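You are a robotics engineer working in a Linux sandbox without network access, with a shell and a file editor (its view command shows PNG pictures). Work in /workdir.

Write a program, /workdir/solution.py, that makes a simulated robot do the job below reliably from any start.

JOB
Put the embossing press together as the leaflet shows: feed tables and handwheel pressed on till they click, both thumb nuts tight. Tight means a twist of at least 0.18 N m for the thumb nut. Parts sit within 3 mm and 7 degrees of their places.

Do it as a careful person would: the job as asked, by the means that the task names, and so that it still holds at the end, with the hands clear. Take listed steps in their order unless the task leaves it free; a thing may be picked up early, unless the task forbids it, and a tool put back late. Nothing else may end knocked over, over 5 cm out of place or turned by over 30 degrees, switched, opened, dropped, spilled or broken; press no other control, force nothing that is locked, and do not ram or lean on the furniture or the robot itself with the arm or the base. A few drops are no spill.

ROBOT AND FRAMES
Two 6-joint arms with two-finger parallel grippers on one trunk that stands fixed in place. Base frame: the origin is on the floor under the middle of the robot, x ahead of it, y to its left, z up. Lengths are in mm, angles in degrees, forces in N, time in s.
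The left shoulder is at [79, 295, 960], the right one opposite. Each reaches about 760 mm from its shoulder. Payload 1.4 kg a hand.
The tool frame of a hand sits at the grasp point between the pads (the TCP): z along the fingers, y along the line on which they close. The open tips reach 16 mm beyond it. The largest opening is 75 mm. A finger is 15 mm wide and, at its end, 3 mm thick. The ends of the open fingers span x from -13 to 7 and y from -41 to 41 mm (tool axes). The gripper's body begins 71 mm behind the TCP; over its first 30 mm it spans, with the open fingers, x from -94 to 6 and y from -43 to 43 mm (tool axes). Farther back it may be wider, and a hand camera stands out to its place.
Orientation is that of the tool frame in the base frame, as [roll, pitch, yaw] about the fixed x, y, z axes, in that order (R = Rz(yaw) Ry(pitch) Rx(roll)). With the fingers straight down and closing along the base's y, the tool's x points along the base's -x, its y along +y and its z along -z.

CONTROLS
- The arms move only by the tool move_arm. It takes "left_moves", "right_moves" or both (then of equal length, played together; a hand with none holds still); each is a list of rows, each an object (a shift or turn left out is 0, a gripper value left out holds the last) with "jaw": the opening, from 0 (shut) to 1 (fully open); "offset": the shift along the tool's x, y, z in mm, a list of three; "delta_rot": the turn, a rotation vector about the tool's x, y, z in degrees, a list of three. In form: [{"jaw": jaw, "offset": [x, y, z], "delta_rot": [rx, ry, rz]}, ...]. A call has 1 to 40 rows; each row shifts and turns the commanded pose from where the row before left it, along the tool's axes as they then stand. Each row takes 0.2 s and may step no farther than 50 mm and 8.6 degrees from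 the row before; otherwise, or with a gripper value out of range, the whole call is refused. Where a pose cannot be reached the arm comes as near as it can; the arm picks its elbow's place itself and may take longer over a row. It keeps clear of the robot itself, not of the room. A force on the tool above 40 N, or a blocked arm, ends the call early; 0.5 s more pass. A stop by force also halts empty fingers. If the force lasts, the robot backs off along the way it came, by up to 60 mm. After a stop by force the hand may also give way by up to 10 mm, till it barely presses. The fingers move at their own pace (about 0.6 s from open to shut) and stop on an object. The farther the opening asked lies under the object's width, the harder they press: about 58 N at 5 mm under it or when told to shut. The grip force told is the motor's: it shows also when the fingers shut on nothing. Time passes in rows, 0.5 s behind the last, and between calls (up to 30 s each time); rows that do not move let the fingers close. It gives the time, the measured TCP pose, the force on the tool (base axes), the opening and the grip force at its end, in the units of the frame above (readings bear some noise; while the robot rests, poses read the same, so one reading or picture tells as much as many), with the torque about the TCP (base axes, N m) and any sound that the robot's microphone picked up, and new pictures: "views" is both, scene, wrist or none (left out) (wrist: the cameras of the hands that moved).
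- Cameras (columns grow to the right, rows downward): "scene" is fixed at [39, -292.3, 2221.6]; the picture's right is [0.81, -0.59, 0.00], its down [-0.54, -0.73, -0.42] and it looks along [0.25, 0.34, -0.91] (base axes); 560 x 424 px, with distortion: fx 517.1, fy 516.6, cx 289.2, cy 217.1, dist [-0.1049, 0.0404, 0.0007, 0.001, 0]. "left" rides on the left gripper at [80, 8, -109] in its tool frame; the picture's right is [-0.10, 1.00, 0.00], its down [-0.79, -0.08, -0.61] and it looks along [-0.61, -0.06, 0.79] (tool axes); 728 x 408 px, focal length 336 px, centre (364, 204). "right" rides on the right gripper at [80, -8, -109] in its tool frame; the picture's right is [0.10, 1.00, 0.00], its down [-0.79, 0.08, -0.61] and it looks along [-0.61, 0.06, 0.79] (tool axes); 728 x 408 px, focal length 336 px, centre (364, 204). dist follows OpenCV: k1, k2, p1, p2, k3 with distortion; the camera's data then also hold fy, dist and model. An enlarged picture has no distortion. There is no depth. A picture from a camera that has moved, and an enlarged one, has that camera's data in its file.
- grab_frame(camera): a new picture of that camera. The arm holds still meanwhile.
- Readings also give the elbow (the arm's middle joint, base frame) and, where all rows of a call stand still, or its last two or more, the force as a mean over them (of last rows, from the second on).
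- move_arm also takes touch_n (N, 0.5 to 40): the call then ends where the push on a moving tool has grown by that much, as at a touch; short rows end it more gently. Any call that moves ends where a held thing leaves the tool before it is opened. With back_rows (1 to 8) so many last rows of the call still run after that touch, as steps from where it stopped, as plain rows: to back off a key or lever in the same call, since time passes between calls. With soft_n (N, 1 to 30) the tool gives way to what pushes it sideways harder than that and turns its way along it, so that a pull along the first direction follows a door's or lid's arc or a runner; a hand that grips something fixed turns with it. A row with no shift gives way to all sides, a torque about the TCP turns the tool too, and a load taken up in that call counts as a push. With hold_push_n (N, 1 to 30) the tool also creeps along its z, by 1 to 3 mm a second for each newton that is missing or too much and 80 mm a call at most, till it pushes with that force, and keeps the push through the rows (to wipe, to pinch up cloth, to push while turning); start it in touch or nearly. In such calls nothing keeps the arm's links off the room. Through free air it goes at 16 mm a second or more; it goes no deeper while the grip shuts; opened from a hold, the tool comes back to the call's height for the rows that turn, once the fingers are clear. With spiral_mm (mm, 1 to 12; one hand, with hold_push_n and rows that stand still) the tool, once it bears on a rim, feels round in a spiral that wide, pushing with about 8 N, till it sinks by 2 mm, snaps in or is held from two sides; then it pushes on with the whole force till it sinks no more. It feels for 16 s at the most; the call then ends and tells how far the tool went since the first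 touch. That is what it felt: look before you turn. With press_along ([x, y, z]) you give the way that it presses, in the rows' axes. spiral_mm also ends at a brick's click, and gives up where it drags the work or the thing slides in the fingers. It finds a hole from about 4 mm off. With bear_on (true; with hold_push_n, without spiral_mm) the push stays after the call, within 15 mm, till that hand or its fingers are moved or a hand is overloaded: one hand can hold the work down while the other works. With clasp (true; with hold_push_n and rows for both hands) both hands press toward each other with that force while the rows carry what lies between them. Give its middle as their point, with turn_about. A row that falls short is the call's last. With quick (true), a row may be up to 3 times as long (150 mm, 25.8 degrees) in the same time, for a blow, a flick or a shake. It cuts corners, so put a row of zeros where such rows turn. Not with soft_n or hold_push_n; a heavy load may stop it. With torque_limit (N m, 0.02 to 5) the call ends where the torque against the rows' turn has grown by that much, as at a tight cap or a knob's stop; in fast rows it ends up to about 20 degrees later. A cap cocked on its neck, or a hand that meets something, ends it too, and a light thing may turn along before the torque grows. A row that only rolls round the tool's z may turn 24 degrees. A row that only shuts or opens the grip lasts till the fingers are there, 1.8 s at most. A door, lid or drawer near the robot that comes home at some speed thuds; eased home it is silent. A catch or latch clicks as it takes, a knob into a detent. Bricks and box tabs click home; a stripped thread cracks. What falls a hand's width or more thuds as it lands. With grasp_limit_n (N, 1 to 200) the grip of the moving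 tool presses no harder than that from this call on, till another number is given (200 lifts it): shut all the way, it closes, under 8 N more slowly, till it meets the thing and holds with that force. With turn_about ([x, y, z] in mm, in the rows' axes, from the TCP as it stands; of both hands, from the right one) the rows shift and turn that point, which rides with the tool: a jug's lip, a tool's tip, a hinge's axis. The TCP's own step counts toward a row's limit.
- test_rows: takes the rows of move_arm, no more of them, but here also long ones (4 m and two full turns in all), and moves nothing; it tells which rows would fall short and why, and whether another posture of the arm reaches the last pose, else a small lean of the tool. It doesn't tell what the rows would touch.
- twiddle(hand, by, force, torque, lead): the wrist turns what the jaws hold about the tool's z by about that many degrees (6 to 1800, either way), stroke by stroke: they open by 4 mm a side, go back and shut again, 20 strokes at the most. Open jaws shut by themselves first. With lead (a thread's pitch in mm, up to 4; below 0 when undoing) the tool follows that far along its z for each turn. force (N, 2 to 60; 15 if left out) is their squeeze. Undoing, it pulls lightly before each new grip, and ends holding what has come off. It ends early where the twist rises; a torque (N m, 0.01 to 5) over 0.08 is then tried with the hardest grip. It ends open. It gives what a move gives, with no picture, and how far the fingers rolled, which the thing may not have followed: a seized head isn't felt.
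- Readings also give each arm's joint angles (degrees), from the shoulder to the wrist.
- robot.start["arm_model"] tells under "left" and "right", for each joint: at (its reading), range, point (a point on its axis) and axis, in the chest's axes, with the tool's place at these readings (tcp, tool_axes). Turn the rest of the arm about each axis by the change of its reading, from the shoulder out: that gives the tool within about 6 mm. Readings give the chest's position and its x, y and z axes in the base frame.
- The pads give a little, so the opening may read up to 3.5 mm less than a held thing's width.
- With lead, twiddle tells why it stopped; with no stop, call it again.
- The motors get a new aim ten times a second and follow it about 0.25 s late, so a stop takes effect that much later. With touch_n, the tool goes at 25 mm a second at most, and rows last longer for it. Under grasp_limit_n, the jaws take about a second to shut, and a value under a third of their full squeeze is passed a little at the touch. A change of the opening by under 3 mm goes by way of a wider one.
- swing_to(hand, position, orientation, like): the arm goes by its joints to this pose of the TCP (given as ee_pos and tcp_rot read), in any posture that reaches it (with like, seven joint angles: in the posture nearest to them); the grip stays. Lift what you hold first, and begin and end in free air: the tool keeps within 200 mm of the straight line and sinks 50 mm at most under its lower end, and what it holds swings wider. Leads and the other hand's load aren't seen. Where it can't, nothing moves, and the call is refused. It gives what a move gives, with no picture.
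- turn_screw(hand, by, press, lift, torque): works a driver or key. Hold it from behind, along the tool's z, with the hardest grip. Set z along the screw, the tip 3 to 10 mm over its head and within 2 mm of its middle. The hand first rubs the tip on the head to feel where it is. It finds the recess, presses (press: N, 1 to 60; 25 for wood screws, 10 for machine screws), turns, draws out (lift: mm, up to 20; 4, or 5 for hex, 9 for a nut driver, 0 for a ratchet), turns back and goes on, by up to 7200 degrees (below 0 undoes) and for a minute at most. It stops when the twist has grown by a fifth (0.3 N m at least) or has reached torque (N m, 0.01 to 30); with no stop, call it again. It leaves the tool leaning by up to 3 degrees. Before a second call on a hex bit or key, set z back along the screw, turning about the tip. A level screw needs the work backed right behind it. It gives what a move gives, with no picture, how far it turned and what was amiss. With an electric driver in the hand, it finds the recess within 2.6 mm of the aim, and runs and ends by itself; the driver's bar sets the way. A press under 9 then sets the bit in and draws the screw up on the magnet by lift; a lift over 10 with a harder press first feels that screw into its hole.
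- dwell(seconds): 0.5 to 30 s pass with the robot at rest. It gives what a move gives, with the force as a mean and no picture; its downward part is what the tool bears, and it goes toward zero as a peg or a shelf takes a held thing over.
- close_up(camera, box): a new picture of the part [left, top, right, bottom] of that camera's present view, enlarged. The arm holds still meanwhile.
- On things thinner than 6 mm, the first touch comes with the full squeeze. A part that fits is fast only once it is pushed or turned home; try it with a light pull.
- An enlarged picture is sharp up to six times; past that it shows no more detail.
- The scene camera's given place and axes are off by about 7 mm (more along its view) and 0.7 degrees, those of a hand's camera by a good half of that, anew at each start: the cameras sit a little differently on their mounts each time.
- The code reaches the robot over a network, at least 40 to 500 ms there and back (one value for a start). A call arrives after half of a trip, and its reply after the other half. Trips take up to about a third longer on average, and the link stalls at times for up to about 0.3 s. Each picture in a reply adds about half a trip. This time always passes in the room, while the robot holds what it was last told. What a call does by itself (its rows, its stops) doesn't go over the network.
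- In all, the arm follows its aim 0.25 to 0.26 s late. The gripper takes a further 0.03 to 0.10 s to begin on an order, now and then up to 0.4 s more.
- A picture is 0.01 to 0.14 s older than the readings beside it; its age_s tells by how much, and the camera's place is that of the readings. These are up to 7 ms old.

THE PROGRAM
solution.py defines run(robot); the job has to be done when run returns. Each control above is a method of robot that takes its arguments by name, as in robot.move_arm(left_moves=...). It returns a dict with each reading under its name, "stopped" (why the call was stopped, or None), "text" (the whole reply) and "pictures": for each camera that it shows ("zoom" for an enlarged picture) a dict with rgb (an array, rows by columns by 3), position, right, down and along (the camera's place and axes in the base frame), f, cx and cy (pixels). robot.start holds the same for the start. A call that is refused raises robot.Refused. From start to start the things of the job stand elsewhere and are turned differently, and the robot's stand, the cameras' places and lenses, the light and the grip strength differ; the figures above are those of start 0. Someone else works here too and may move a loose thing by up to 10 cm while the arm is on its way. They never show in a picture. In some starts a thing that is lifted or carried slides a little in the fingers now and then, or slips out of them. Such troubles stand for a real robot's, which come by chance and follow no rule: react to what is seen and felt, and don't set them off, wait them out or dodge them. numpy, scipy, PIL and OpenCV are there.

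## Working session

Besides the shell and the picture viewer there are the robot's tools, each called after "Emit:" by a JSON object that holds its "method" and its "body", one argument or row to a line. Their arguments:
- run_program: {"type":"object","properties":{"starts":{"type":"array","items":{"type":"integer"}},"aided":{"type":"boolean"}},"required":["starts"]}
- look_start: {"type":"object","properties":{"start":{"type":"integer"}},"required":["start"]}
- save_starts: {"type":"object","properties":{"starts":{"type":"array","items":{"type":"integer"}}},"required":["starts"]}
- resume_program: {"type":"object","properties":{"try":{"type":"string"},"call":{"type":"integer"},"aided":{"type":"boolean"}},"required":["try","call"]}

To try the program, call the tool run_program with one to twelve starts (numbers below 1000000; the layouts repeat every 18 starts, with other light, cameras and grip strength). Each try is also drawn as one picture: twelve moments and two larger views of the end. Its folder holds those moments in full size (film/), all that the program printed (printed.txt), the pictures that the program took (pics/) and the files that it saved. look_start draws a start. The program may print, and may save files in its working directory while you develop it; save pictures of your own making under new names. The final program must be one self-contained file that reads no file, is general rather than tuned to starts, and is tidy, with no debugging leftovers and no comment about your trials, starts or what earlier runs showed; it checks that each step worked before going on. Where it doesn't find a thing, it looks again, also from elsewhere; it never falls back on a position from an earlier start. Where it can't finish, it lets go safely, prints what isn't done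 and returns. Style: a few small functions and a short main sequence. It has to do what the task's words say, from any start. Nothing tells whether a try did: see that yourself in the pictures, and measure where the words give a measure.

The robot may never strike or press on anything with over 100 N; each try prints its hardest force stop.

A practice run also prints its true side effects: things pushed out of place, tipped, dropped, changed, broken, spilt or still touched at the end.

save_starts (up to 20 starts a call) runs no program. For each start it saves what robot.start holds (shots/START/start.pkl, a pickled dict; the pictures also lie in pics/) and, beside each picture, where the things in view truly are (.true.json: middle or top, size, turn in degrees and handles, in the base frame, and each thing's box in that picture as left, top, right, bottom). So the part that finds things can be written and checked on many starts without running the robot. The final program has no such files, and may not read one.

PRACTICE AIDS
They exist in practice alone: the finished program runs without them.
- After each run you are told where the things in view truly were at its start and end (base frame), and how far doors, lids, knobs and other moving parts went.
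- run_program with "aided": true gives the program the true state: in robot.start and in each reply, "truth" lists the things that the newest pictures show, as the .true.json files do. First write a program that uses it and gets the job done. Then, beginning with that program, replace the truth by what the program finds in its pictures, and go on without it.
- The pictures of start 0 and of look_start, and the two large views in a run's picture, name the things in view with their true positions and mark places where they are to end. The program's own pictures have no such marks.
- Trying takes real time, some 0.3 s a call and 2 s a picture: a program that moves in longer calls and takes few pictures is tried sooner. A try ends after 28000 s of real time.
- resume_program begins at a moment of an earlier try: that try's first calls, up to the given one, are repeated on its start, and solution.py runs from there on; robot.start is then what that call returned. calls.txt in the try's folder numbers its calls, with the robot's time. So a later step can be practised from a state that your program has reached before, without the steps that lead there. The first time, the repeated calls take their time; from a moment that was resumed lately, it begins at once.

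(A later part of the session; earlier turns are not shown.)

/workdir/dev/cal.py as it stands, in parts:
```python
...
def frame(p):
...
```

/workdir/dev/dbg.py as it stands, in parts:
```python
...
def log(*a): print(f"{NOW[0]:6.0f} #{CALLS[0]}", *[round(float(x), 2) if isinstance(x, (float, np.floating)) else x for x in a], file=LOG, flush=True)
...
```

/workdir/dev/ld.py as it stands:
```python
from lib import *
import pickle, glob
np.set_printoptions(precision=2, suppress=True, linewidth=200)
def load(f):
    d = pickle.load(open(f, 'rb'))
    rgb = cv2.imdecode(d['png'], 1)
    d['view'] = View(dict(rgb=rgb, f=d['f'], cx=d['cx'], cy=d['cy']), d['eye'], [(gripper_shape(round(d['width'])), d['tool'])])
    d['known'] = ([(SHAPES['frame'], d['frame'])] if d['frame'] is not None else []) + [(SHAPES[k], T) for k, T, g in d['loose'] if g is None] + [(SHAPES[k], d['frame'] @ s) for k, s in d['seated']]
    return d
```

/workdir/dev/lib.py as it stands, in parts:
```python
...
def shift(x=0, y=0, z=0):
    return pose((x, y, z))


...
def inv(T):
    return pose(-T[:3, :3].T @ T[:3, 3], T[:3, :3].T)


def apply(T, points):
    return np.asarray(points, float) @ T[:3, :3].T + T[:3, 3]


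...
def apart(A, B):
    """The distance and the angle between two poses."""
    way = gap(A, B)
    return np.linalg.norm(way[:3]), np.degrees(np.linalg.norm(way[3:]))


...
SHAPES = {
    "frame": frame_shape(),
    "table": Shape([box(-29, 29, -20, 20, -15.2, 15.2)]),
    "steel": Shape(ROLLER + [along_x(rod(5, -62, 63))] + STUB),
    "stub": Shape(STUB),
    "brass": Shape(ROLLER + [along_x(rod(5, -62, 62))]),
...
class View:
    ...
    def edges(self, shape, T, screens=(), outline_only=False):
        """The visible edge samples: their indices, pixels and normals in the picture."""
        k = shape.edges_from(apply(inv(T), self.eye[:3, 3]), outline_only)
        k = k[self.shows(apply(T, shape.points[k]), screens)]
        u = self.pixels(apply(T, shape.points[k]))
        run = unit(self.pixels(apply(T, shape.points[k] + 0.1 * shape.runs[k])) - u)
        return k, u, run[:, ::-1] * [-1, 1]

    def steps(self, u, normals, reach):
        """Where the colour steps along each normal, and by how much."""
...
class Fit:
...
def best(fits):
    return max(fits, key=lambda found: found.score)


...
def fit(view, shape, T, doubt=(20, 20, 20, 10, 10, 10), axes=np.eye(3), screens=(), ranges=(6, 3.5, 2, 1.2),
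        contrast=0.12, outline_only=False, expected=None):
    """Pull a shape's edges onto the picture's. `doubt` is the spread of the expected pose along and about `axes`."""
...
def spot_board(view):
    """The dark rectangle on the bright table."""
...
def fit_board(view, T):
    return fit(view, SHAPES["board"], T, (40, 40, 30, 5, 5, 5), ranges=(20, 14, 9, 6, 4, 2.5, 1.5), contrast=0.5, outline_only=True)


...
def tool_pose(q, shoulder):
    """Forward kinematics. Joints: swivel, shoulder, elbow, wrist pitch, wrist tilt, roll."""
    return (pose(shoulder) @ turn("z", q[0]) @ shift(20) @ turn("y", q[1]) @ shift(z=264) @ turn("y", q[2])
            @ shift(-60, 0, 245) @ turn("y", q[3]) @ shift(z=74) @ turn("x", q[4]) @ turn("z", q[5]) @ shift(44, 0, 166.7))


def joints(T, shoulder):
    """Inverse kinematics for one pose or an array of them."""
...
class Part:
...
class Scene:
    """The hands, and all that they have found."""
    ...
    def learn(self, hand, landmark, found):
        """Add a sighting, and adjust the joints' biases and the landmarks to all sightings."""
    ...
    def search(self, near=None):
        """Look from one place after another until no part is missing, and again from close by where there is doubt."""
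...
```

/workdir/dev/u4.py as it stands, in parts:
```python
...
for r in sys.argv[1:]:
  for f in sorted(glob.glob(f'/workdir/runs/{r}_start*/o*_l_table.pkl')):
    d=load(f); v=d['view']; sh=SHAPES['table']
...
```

View /workdir/dev/a.png

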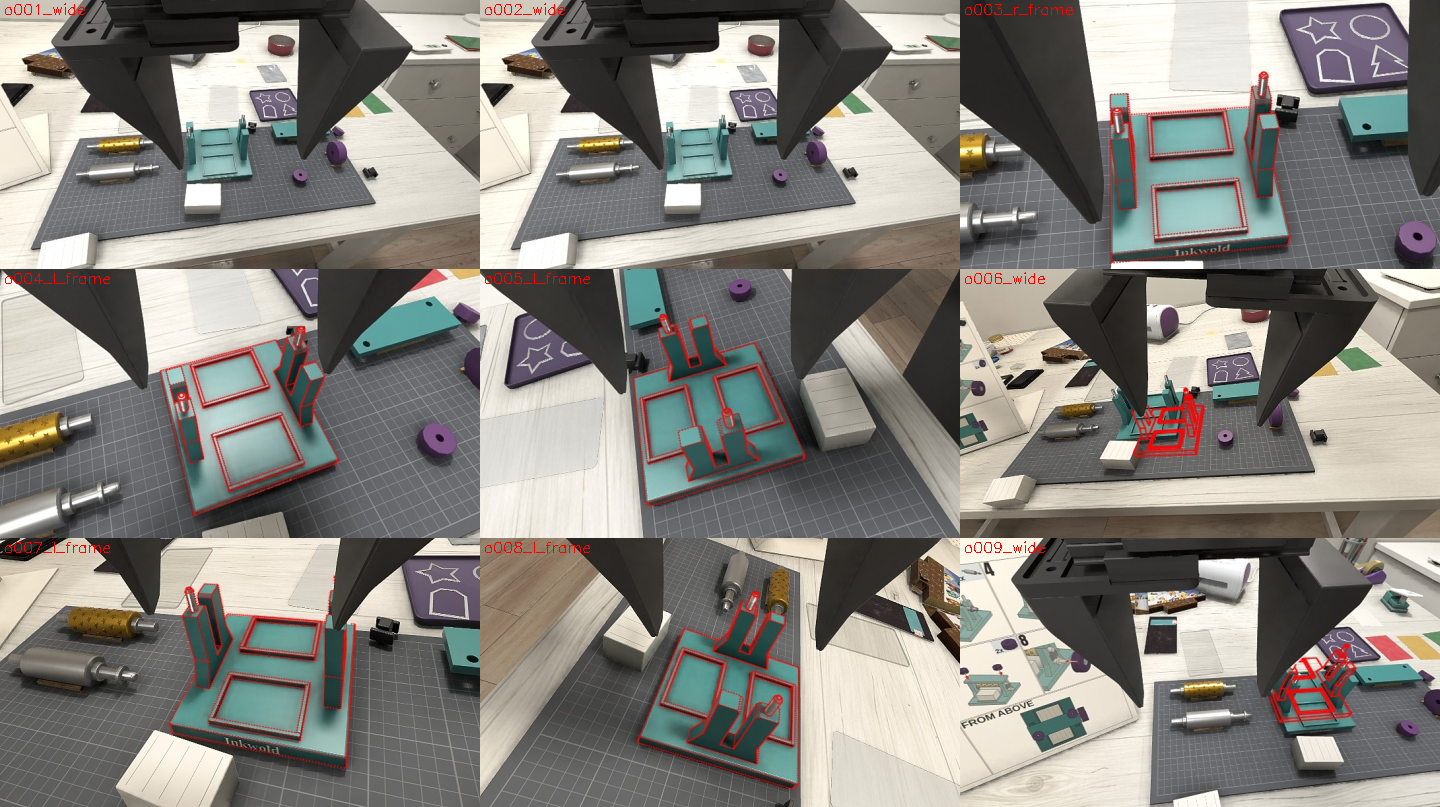

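```bash
cd /workdir/dev; cat > u5.py <<'E'
from ld import *
ims=[]
for f in ('o001_wide','o006_wide'):
    d=load('/workdir/runs/024_start252/'+f+'.pkl'); v=d['view']; F=spot_board(v)
    im=v.rgb[:,:,::-1].copy()
    for u in v.edges(SHAPES['board'],F.T,(),True)[1]: cv2.circle(im,(int(u[0]),int(u[1])),1,(0,0,255),-1)
    ims.append(cv2.resize(im[::-1,::-1],None,fx=1.8,fy=1.8)); print(F.score,F.count,F.T[:3,3], np.sqrt(np.diag(np.linalg.inv(F.weight/12+np.eye(6)*1e-4)))*[1,1,1,57,57,57])
cv2.imwrite('a.png',np.vstack(ims))
E
python3 u5.py; cd ..; grep -h -E "^ +[0-9]+ #[0-9]+ board " runs/02[234]_start*/log.txt | sed -E 's/true.*err/err/' | cut -c1-90 | awk '{printf "%s | ", $0; if (NR%2==0) print ""}' | sed -E 's/ +/ /g' | cut -c1-170
```

```text
0.6481257611769895 277 [460.12 102.71 774.73] [0.92 4.1  1.29 1.06 0.77 0.58]
0.6033372758625253 281 [459.62 180.47 785.62] [2.95 2.79 3.26 0.63 0.87 0.61]
 7 #5 board 0.57 259 [555. -78.7 786.6 -3.6 3.8] err[ 10.2 -28.8 18.6] | 27 #18 board 0.6 292 [544.8 -50.5 761.1 0.1 1.1] err[-0.2 -0.5 -6.9] | 
 7 #5 board 0.53 276 [496. -33.3 748.7 -0.4 2. ] err[ 1. 16.6 -19.3] | 29 #18 board 0.52 299 [488.4 -57. 754.9 -1.7 2.8] err[ -6.8 -6.9 -13.1] | 
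 5 #5 board 0.58 281 [457.4 75.5 775.6 -1.8 3.3] err[ 12.6 -24.6 7.6] | 30 #18 board 0.63 290 [446.9 98.6 761.9 1. 0.9] err[ 1.9 -1.4 -6.1] | 
 9 #5 board 0.6 292 [434.4 -96.6 754.3 -1.5 1.4] err[-10.7 3.4 -13.7] | 31 #18 board 0.6 297 [439.1 -97.5 760.1 -1.1 1.9] err[-6. 2.5 -7.9] | 
 9 #5 board 0.5 293 [434. 132.7 755.6 -2.2 2.8] err[-11. 32.6 -12.4] | 31 #18 board 0.59 293 [434.4 107.7 758.4 2.4 2.4] err[-10.7 7.7 -9.6] | 
 7 #5 board 0.59 173 [330.2 -58.1 766.4 -5.8 0.5] err[-14.8 -8.1 -1.6] | 10 #8 board 0.59 160 [342.8 -52.3 765.9 -5.8 0.4] err[-2.2 -2.3 -2.1] | 
 13 #11 board 0.51 242 [321.5 -57.6 763.8 -5.5 0.3] err[-23.6 -7.6 -4.2] | 37 #24 board 0.52 289 [349.2 -10.5 791. -2.4 2.6] err[ 4.4 39.5 23. ] | 
 8 #5 board 0.47 285 [ 445.9 -107.7 766.2 -0.6 2.2] err[ 0.9 -7.8 -1.8] | 35 #18 board 0.55 291 [437.1 -89.4 761.2 1.9 1.4] err[-7.9 10.6 -6.8] | 
 6 #5 board 0.62 284 [458.4 98.2 773.3 3. 2.8] err[13.5 -1.9 5.3] | 29 #18 board 0.52 279 [452.2 135.5 785.8 3.3 3.7] err[ 7.3 35.6 17.8] | 
 8 #5 board 0.55 302 [399.2 33.8 769.9 -5.2 2.2] err[ 4.3 -16.3 1.9] | 30 #18 board 0.59 279 [408.4 93. 795.3 2.1 6.4] err[13.7 43.2 27.3] | 
 9 #5 board 0.53 304 [408.6 -51.3 767.9 0.2 2.4] err[13.8 -1.3 -0.1] | 38 #19 board 0.59 292 [396.5 -44.4 764.6 -2.2 2.1] err[ 1.4 5.7 -3.4] | 
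 8 #5 board 0.45 246 [392.6 48.3 760.7 -1.1 0.9] err[-2.5 -1.7 -7.3] | 33 #19 board 0.62 303 [387.3 43.3 756.4 0.9 2.4] err[ -7.8 -6.8 -11.6] | 
 9 #5 board 0.65 292 [412.7 25.7 777.7 -3.8 3.9] err[ 17.9 -24.3 9.7] | 39 #19 board 0.6 288 [406.7 66.8 781.2 -0.9 2.7] err[11.8 16.9 13.2] | 
 10 #5 board 0.53 294 [432.8 129.5 755.5 -2.1 3.3] err[-12.3 29.4 -12.5] | 33 #18 board 0.6 300 [432.1 106.6 757.6 2.7 2.5] err[-13. 6.7 -10.4] | 
 9 #5 board 0.63 290 [459.7 57.6 769.1 1.8 2. ] err[14.8 7.7 1.1] | 32 #19 board 0.63 298 [440.5 60.5 763.9 2.4 0.9] err[-4.6 10.6 -4.1] | 
 8 #5 board 0.38 192 [357.9 -16.5 767.5 0.7 6.5] err[ 12.9 -16.9 -0.5] | 11 #8 board 0.34 162 [352.7 -24.3 768.6 1.9 4.2] err[ 7.7 -24.5 0.6] | 
 15 #11 board 0.57 237 [349.8 -20.3 779.5 0.2 3. ] err[ 4.8 -20.5 11.5] | 40 #24 board 0.68 288 [357.6 -20.5 761.4 -1.1 2.1] err[ 12.6 -20.6 -6.6] | 
 8 #5 board 0.67 290 [433.2 -11. 760.8 -3.1 2.1] err[-11.9 -11.1 -7.2] | 30 #18 board 0.61 294 [452.6 -12.4 761.6 -1.5 1.2] err[ 7.6 -12.5 -6.4] | 
 5 #5 board 0.58 175 [331.8 -57.4 766.3 -5.9 0.2] err[-13.2 -7.4 -1.7] | 8 #8 board 0.59 161 [344. -52.3 766.3 -5.7 0.7] err[-1. -2.2 -1.7] | 
 12 #11 board 0.54 246 [323.1 -58.4 765.3 -5.6 0.1] err[-21.9 -8.3 -2.7] | 38 #24 board 0.4 258 [346.9 -9.8 781.5 -1.7 2.9] err[ 2.1 40.1 13.5] | 
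 41 #27 board 0.51 215 [343.5 -15.6 769.8 -1. 3.9] err[-1.5 34.6 1.8] | 8 #5 board 0.55 294 [ 443.2 -106.6 765.4 -0.5 2.2] err[-1.8 -6.7 -2.6] | 
 16 #11 board 0.51 191 [447.8 -98.6 768.7 -0.3 0.3] err[2.8 1.4 0.7] | 39 #24 board 0.63 287 [437. -88.7 761.7 2.5 1.4] err[-8.1 11.4 -6.3] | 
 5 #5 board 0.67 253 [553.3 50.5 772.1 1.2 0.9] err[8.4 0.5 4.1] | 28 #18 board 0.56 304 [538.3 32.4 739.5 4.3 5.1] err[ -6.8 -17.8 -28.5] | 
 8 #5 board 0.64 278 [414.9 -53.7 773.8 5.3 2.3] err[20. -3.8 5.8] | 30 #18 board 0.57 300 [388.3 -34.3 764.4 3.6 1.2] err[-6.8 15.8 -3.6] | 
 5 #5 board 0.68 280 [457.9 99.5 774.7 3.6 2.8] err[13.1 -0.6 6.7] | 27 #18 board 0.68 278 [456.7 133.1 788.2 3.5 4.6] err[11.9 33.1 20.2] | 
 9 #5 board 0.61 255 [550.8 -80.1 784.8 -3.9 3.2] err[ 6. -30.1 16.8] | 36 #18 board 0.5 292 [547.5 -49. 764. 0.1 0.5] err[ 2.5 0.9 -4. ] | 
 10 #5 board 0.58 271 [497.6 -33.6 751.4 0.1 1.6] err[ 2.6 16.3 -16.6] | 32 #18 board 0.55 300 [486.9 -58.9 753.4 -1.5 3.1] err[ -8.3 -8.9 -14.6] | 
 9 #5 board 0.6 283 [456.2 76.7 776. -1.2 3.1] err[ 11.3 -23.4 8. ] | 35 #18 board 0.59 292 [443.2 99.1 760. 1.3 1.3] err[-1.8 -1. -8. ] | 
 7 #5 board 0.65 277 [460.1 102.7 774.7 3.2 3.4] err[15.3 2.7 6.7] | 32 #18 board 0.6 281 [459.6 180.5 785.6 0.1 7.4] err[15. 80.3 17.6] | 
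 8 #5 board 0.53 253 [555. -82.3 790.2 -3.8 4.1] err[ 10.2 -32.3 22.2] | 31 #18 board 0.64 283 [546.3 -50.2 762.5 0.2 0.5] err[ 1.3 -0.2 -5.5] | 
 10 #5 board 0.59 289 [405.2 -50.7 767.8 0.2 1.8] err[10.3 -0.7 -0.2] | 41 #19 board 0.61 292 [398. -43. 766.8 -2. 2. ] err[ 3. 7.1 -1.2] | 
 8 #5 board 0.54 254 [396. 51. 763.3 -0.5 0.9] err[ 1. 1. -4.7] | 31 #18 board 0.6 296 [388.1 43.9 757.3 0.7 2.3] err[ -7. -6.2 -10.7] | 
 10 #5 board 0.61 296 [ 434. -101.6 759. -1.5 2. ] err[-11.1 -1.7 -9. ] | 35 #18 board 0.62 301 [438. -99.2 758.1 -0.9 2.4] err[-7.1 0.8 -9.9] | 
 12 #5 board 0.63 281 [459.2 57.3 768.6 1.8 1.7] err[14.2 7.3 0.6] | 36 #19 board 0.63 298 [438.5 59.2 762.2 2.5 0.9] err[-6.6 9.2 -5.8] | 
 8 #5 board 0.53 180 [344.2 -23.3 772.6 0.4 3.5] err[ -0.8 -23.5 4.6] | 10 #8 board 0.33 162 [351.2 -25.1 768.7 2. 3.8] err[ 6.3 -25.3 0.7] | 
 13 #11 board 0.56 235 [349.2 -19.9 778. 0. 2.8] err[ 4.2 -20. 10. ] | 37 #24 board 0.62 294 [355.3 -18.5 760.1 -0.9 1.8] err[ 10.3 -18.6 -7.9] | 
 8 #5 board 0.61 295 [435.6 -9.2 761.7 -3.5 1.3] err[-9.5 -9.2 -6.3] | 30 #18 board 0.66 287 [452.1 -13.4 760.1 -2. 1.2] err[ 7.1 -13.4 -7.9] | 
 7 #5 board 0.57 172 [335. -57.3 766.4 -5.7 0.3] err[-10. -7.3 -1.6] | 10 #8 board 0.59 164 [344.9 -53.5 766.1 -5.7 0.8] err[-0.1 -3.5 -1.9] | 
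 13 #11 board 0.54 242 [323.8 -59.7 765.2 -5.7 0.1] err[-21.2 -9.7 -2.8] | 37 #24 board 0.46 272 [352.1 -11.9 784.2 -2.2 3.4] err[ 7.2 38. 16.3] | 
 9 #5 board 0.58 287 [ 441.3 -110.3 767.7 -1. 2.2] err[ -3.7 -10.5 -0.2] | 36 #19 board 0.6 293 [438.4 -90.2 762. 2.3 1.3] err[-6.6 9.8 -6. ] | 
 5 #5 board 0.63 250 [555.4 56. 771.7 1.4 1.2] err[10.5 6. 3.7] | 30 #18 board 0.6 306 [536.3 32.3 738.5 4. 5.1] err[ -8.8 -18. -29.4] | 
 7 #5 board 0.62 293 [414.9 -52.9 771.9 4.8 2. ] err[20. -3. 3.9] | 30 #18 board 0.73 296 [388.5 -33.5 767.4 3.8 1. ] err[-6.5 16.5 -0.6] | 
```

View /workdir/dev/a.png

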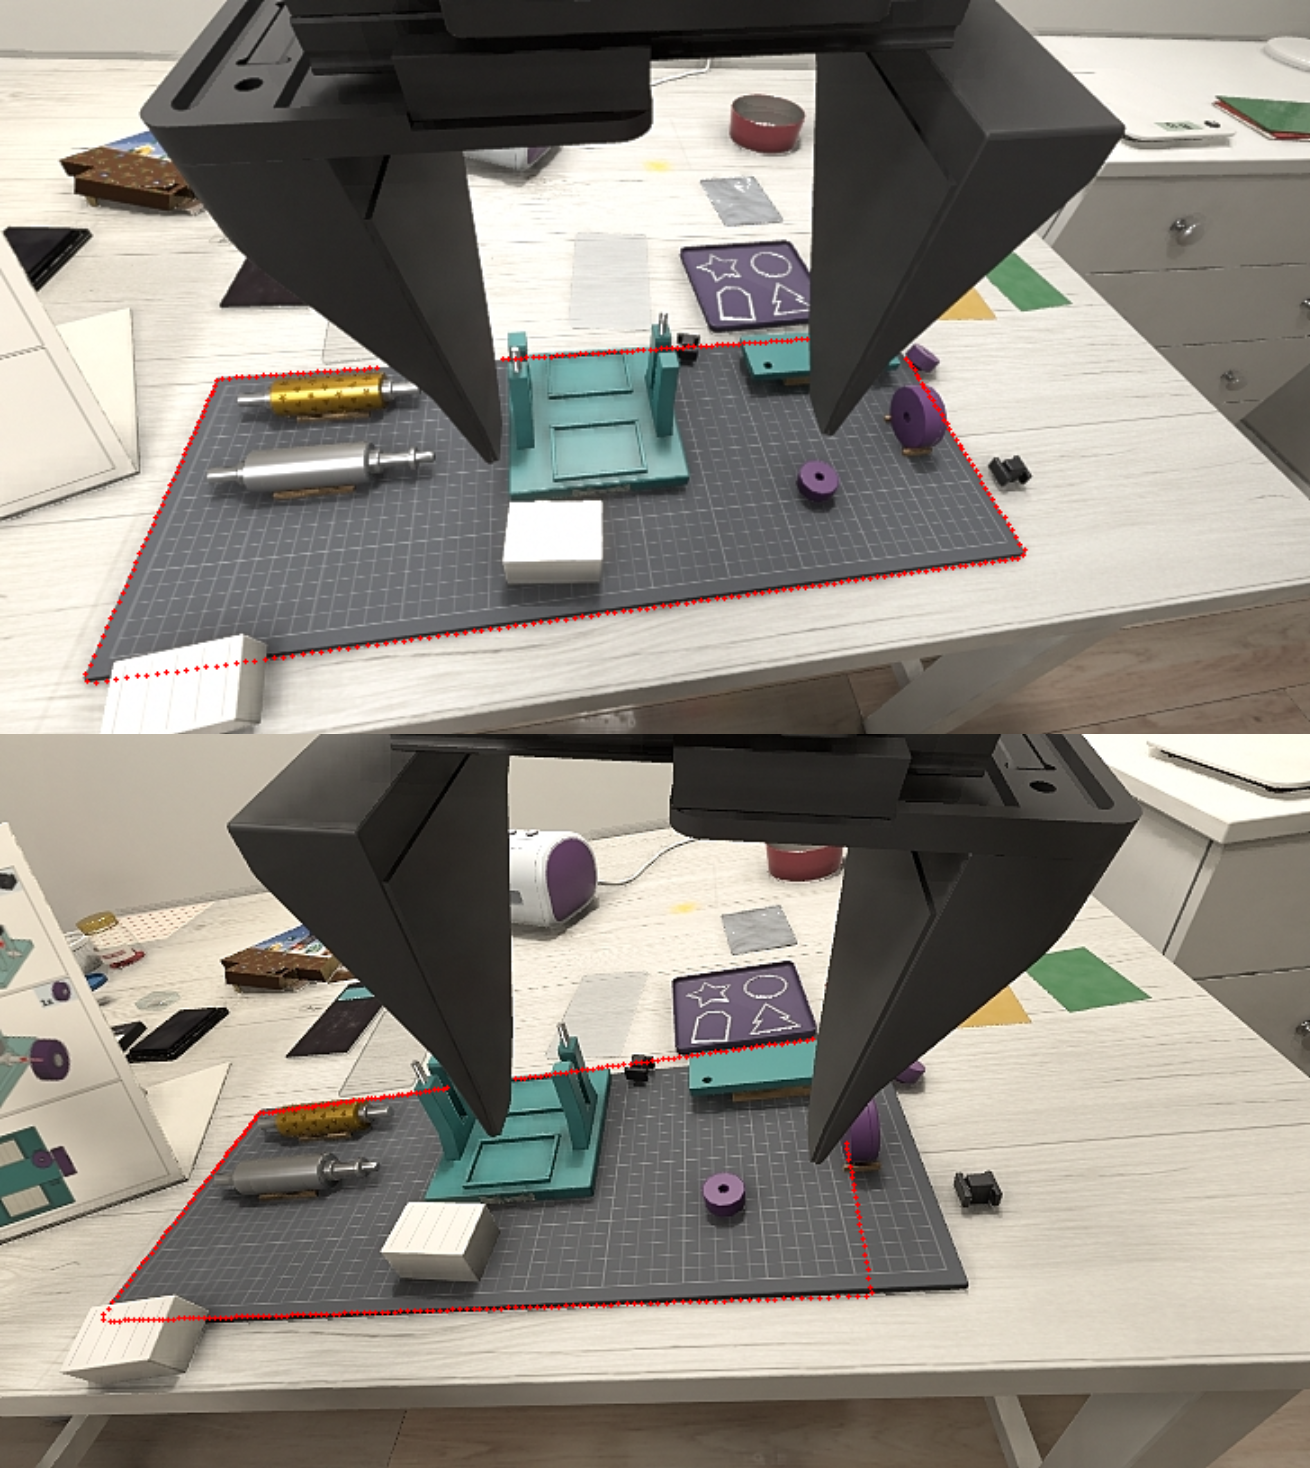

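```bash
cd /workdir/dev; cat > u6.py <<'E'
# board fits: old against multi-start, with the weakest side's support
from ld import *
import sys,re,time
def sides(view,F):
    sh=SHAPES['board']; k,u,n=view.edges(sh,F.T,(),True)
    if len(k)<12: return [0]
    at,st=view.steps(u,n,3); s=(st**2/(st**2+0.5**2)*np.exp(-0.5*(at/1.5)**2)).max(1)
    P=sh.points[k]; side=np.where(abs(P[:,1])>284,np.sign(P[:,1])+3,np.sign(P[:,0]))
    return [round(float(s[side==v].mean()),2) if (side==v).sum()>5 else -1 for v in (-1,1,2,4)]
for r in sys.argv[1:]:
  for d in sorted(glob.glob(f'/workdir/runs/{r}_start*')):
    L=open(d+'/log.txt').read().splitlines()
    for a,b in zip(L,L[1:]):
        if re.search(r'#\d+ board ',b):
            D=load(d+'/'+a.split()[4]+'.pkl'); v=D['view']; t=time.time(); F=spot_board(v)
            G=best([F]+[fit_board(v,F.T@shift(y=y)) for y in (-45,45)])
            dist=apart(F.T,G.T)
            if dist[0]>3 or min(x for x in sides(v,F) if x>=0)<0.3: print(d[-12:],a.split()[3:5],f'{F.score:.2f} {F.count}',sides(v,F),f'| {G.score:.2f} {G.count}',sides(v,G),np.round(dist,1),flush=True)
E
python3 u6.py 021 022 023 024
```

```text
021_start201 ['left', 'o001_wide'] 0.53 274 [0.69, 0.39, 0.32, 0.62] | 0.54 276 [0.69, 0.45, 0.29, 0.61] [4.6 1.9]
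022_start201 ['left', 'o001_wide'] 0.53 276 [0.69, 0.41, 0.32, 0.63] | 0.55 275 [0.69, 0.47, 0.29, 0.6] [4.  1.7]
022_start208 ['left', 'o001_wide'] 0.50 293 [0.64, 0.4, 0.27, 0.55] | 0.50 293 [0.64, 0.4, 0.28, 0.55] [0.8 0.2]
022_start212 ['left', 'o001_wide'] 0.59 173 [-1, 0.57, 0.46, 0.75] | 0.59 172 [-1, 0.57, 0.5, 0.75] [4.  1.2]
023_start228 ['left', 'o001_wide'] 0.38 192 [0.04, 0.32, 0.46, 0.61] | 0.40 190 [0.01, 0.32, 0.48, 0.67] [5.4 1.6]
023_start228 ['left', 'o002_wide'] 0.34 162 [-1, 0.3, 0.42, 0.5] | 0.36 161 [-1, 0.29, 0.44, 0.66] [12.2  3.1]
023_start237 ['left', 'o001_wide'] 0.58 271 [0.74, 0.42, 0.38, 0.68] | 0.58 272 [0.75, 0.49, 0.31, 0.66] [4.7 2.1]
024_start252 ['right', 'o006_wide'] 0.60 281 [0.65, 0.6, 0.16, 0.72] | 0.68 284 [0.77, 0.61, 0.53, 0.69] [46.4  3.5]
024_start264 ['left', 'o002_wide'] 0.33 162 [-1, 0.29, 0.41, 0.46] | 0.35 161 [-1, 0.28, 0.43, 0.64] [12.9  3.3]
```

```bash
cd /workdir/dev; cat > u7.py <<'E'
# replay surveys: residuals of each sighting, plain against robust loss
from ld import *
import sys,re,lib,scipy.optimize as so
class H:
    def __init__(s,side): s.side=side; s.shoulder=np.array([60,300*(1 if side=='left' else -1),960.]); s.bias=np.zeros(6)
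    pose=property(lambda s: tool_pose(s.q+s.bias,s.shoulder))
RES=[None]
def scene():
    S=Scene.__new__(Scene); S.hands=[H('left'),H('right')]; S.board,S.frame=Part('board',None),Part('frame',None); S.sightings=[]; return S
def solver(**extra):
    def f(*a,**k):
        k.update(extra); r=so.least_squares(*a,**k); RES[0]=r; return r
    lib.least_squares=f
for r in sys.argv[1:]:
  for d in sorted(glob.glob(f'/workdir/runs/{r}_start*')):
    L=open(d+'/log.txt').read().splitlines(); S=scene(); solver(); seq=[]
    for i,l in enumerate(L[:60]):
        if ' learn ' in l:
            h=S.hands[l.split()[3]=='right']
            if ' board ' in L[i-1]: D=load(d+'/'+L[i-2].split()[4]+'.pkl'); F=spot_board(D['view']); m='board'
            else: D=load(d+'/'+re.search(r'o\d+_l_frame',L[i-2])[0]+'.pkl'); F=fit(D['view'],SHAPES['frame'],D['items'][0],ranges=(1.2,)); m='frame'
            h.q=joints(D['tool'],h.shoulder)-h.bias; seq.append((h.side,h.q,m,inv(D['tool'])@F.T,F.weight,D['truth'])); S.learn(h,getattr(S,m),F)
    out=[]
    for extra in ({},dict(loss='cauchy',f_scale=2.5,max_nfev=30)):
        S=scene(); solver(**extra)
        for side,q,m,seen,w,tr in seq:
            h=S.hands[side=='right']; h.q=q; S.learn(h,getattr(S,m),Fit(h.pose@seen,1,w))
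        e=np.linalg.norm(RES[0].fun[:6*len(seq)].reshape(-1,6),axis=1); c=apply(S.frame.T,SHAPES['frame'].middle)-tr['frame'][0]['centre']
        out.append(f"{np.round(e,1)} err {c[0]:5.1f} {c[1]:5.1f} tilt {np.degrees(np.arccos(S.frame.T[2,2])):.1f}")
    print(d[-3:],' | '.join(out),flush=True)
E
python3 u7.py 023 024
```

```text
226 [4.3 0.9 1.2 2.1 1.  2. ] err   8.8  -1.3 tilt 0.7 | [4.7 0.9 1.  1.5 1.  2. ] err   9.7  -3.9 tilt 0.4
227 [0.8 0.4 1.3 0.7 1.  1. ] err   1.9   2.3 tilt 0.6 | [0.7 0.4 1.4 0.7 1.  0.9] err   2.1   2.4 tilt 0.6
228 [1.2 1.1 0.7 1.1 1.3 2. ] err   0.4  10.0 tilt 0.2 | [1.1 1.  0.6 1.1 1.2 2.3] err   0.6   9.8 tilt 0.2
229 [0.5 1.1 1.1 0.4 0.9 0.9] err   7.9   1.4 tilt 0.4 | [0.5 1.1 1.1 0.4 0.9 0.9] err   8.0   1.4 tilt 0.4
230 [0.5 0.7 1.1 0.6 1.2 0.9] err  -1.0 -12.8 tilt 2.0 | [0.5 0.7 1.1 0.6 1.2 0.9] err  -1.3 -12.8 tilt 2.1
231 [1.6 1.6 0.6 1.  0.9 0.7 0.8] err   4.0   1.5 tilt 1.5 | [1.5 1.7 0.6 1.  0.8 0.7 0.8] err   4.3   1.5 tilt 1.5
232 [0.7 0.7 1.6 0.9 1.1 0.9] err  10.0  17.6 tilt 0.5 | [0.6 0.9 1.4 0.8 1.1 0.8] err  10.5  19.1 tilt 0.5
233 [0.8 0.5 0.9 0.8 0.8 1.2] err  -0.0   3.5 tilt 0.4 | [0.8 0.5 0.8 0.7 0.8 1.2] err   0.0   3.5 tilt 0.4
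234 [0.5 1.2 1.3 0.8 1.6 1.2] err  -8.9   2.8 tilt 0.5 | [0.5 1.1 1.3 0.7 1.6 1.1] err  -9.0   2.9 tilt 0.5
236 [0.8 0.6 0.9 1.  0.4 0.8] err   2.2   4.6 tilt 0.7 | [0.8 0.6 0.8 1.  0.4 0.8] err   2.3   4.9 tilt 0.7
237 [2.  0.7 1.  1.  0.8 0.9] err  13.1   3.0 tilt 1.2 | [2.1 0.7 1.  0.9 0.7 0.9] err  13.2   2.8 tilt 1.2
241 [1.1 0.8 1.1 1.4 1.2 1.8] err  -6.2  12.6 tilt 3.0 | [1.  0.7 1.  1.3 1.1 1.8] err  -6.6  14.4 tilt 3.0
252 [4.5 2.8 1.7 4.1 0.7 1.4] err -29.3  27.4 tilt 4.6 | [4.2 2.  1.8 7.8 0.8 0.9] err -23.0  27.0 tilt 4.3
254 [0.7 1.8 1.6 1.1 1.  1. ] err   0.2   7.9 tilt 0.5 | [0.7 1.8 1.6 1.1 0.9 1. ] err   0.5   8.3 tilt 0.5
256 [0.7 1.6 1.6 0.4 0.8 0.5] err   1.3  -1.4 tilt 0.5 | [0.7 1.6 1.5 0.4 0.8 0.5] err   1.4  -1.5 tilt 0.5
258 [0.9 0.8 0.8 0.5 1.2 1.1] err   6.2   3.6 tilt 0.1 | [0.9 0.8 0.8 0.5 1.2 1. ] err   6.2   3.7 tilt 0.1
261 [0.8 1.8 2.  0.8 0.9 0.7] err   8.4   0.3 tilt 1.8 | [0.8 1.7 2.1 0.7 0.9 0.7] err   8.5   0.5 tilt 1.8
263 [0.7 0.5 0.7 0.7 0.9 1. ] err   2.7   4.0 tilt 0.8 | [0.7 0.5 0.7 0.7 1.  1. ] err   2.7   4.1 tilt 0.8
264 [0.9 1.7 1.1 0.9 1.  0.7] err   1.1   8.9 tilt 0.1 | [0.9 1.8 1.  0.9 0.9 0.7] err   1.1   8.9 tilt 0.0
265 [0.6 0.8 0.8 0.7 1.  0.8] err   9.3   1.6 tilt 0.5 | [0.6 0.8 0.8 0.6 1.  0.8] err   9.2   1.6 tilt 0.5
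266 [2.3 1.4 1.7 5.9 1.7 2.5] err  -7.8  -6.9 tilt 3.2 | [0.8 1.2 1.4 8.4 1.6 2.2] err  -2.7 -12.5 tilt 2.1
267 [1.  1.1 1.3 0.7 0.7 0.7] err   5.3   1.6 tilt 1.4 | [1.  1.  1.3 0.7 0.7 0.7] err   5.3   1.5 tilt 1.4
268 [0.7 1.2 2.2 1.  0.9 0.8] err  12.2  17.3 tilt 0.7 | [0.5 1.1 2.2 0.8 0.8 0.6] err  12.6  19.1 tilt 0.7
269 [1.2 0.6 2.  1.2 1.  1.3] err  -1.5   2.5 tilt 0.1 | [1.2 0.7 2.1 1.1 0.9 1.3] err  -1.4   2.5 tilt 0.1
```

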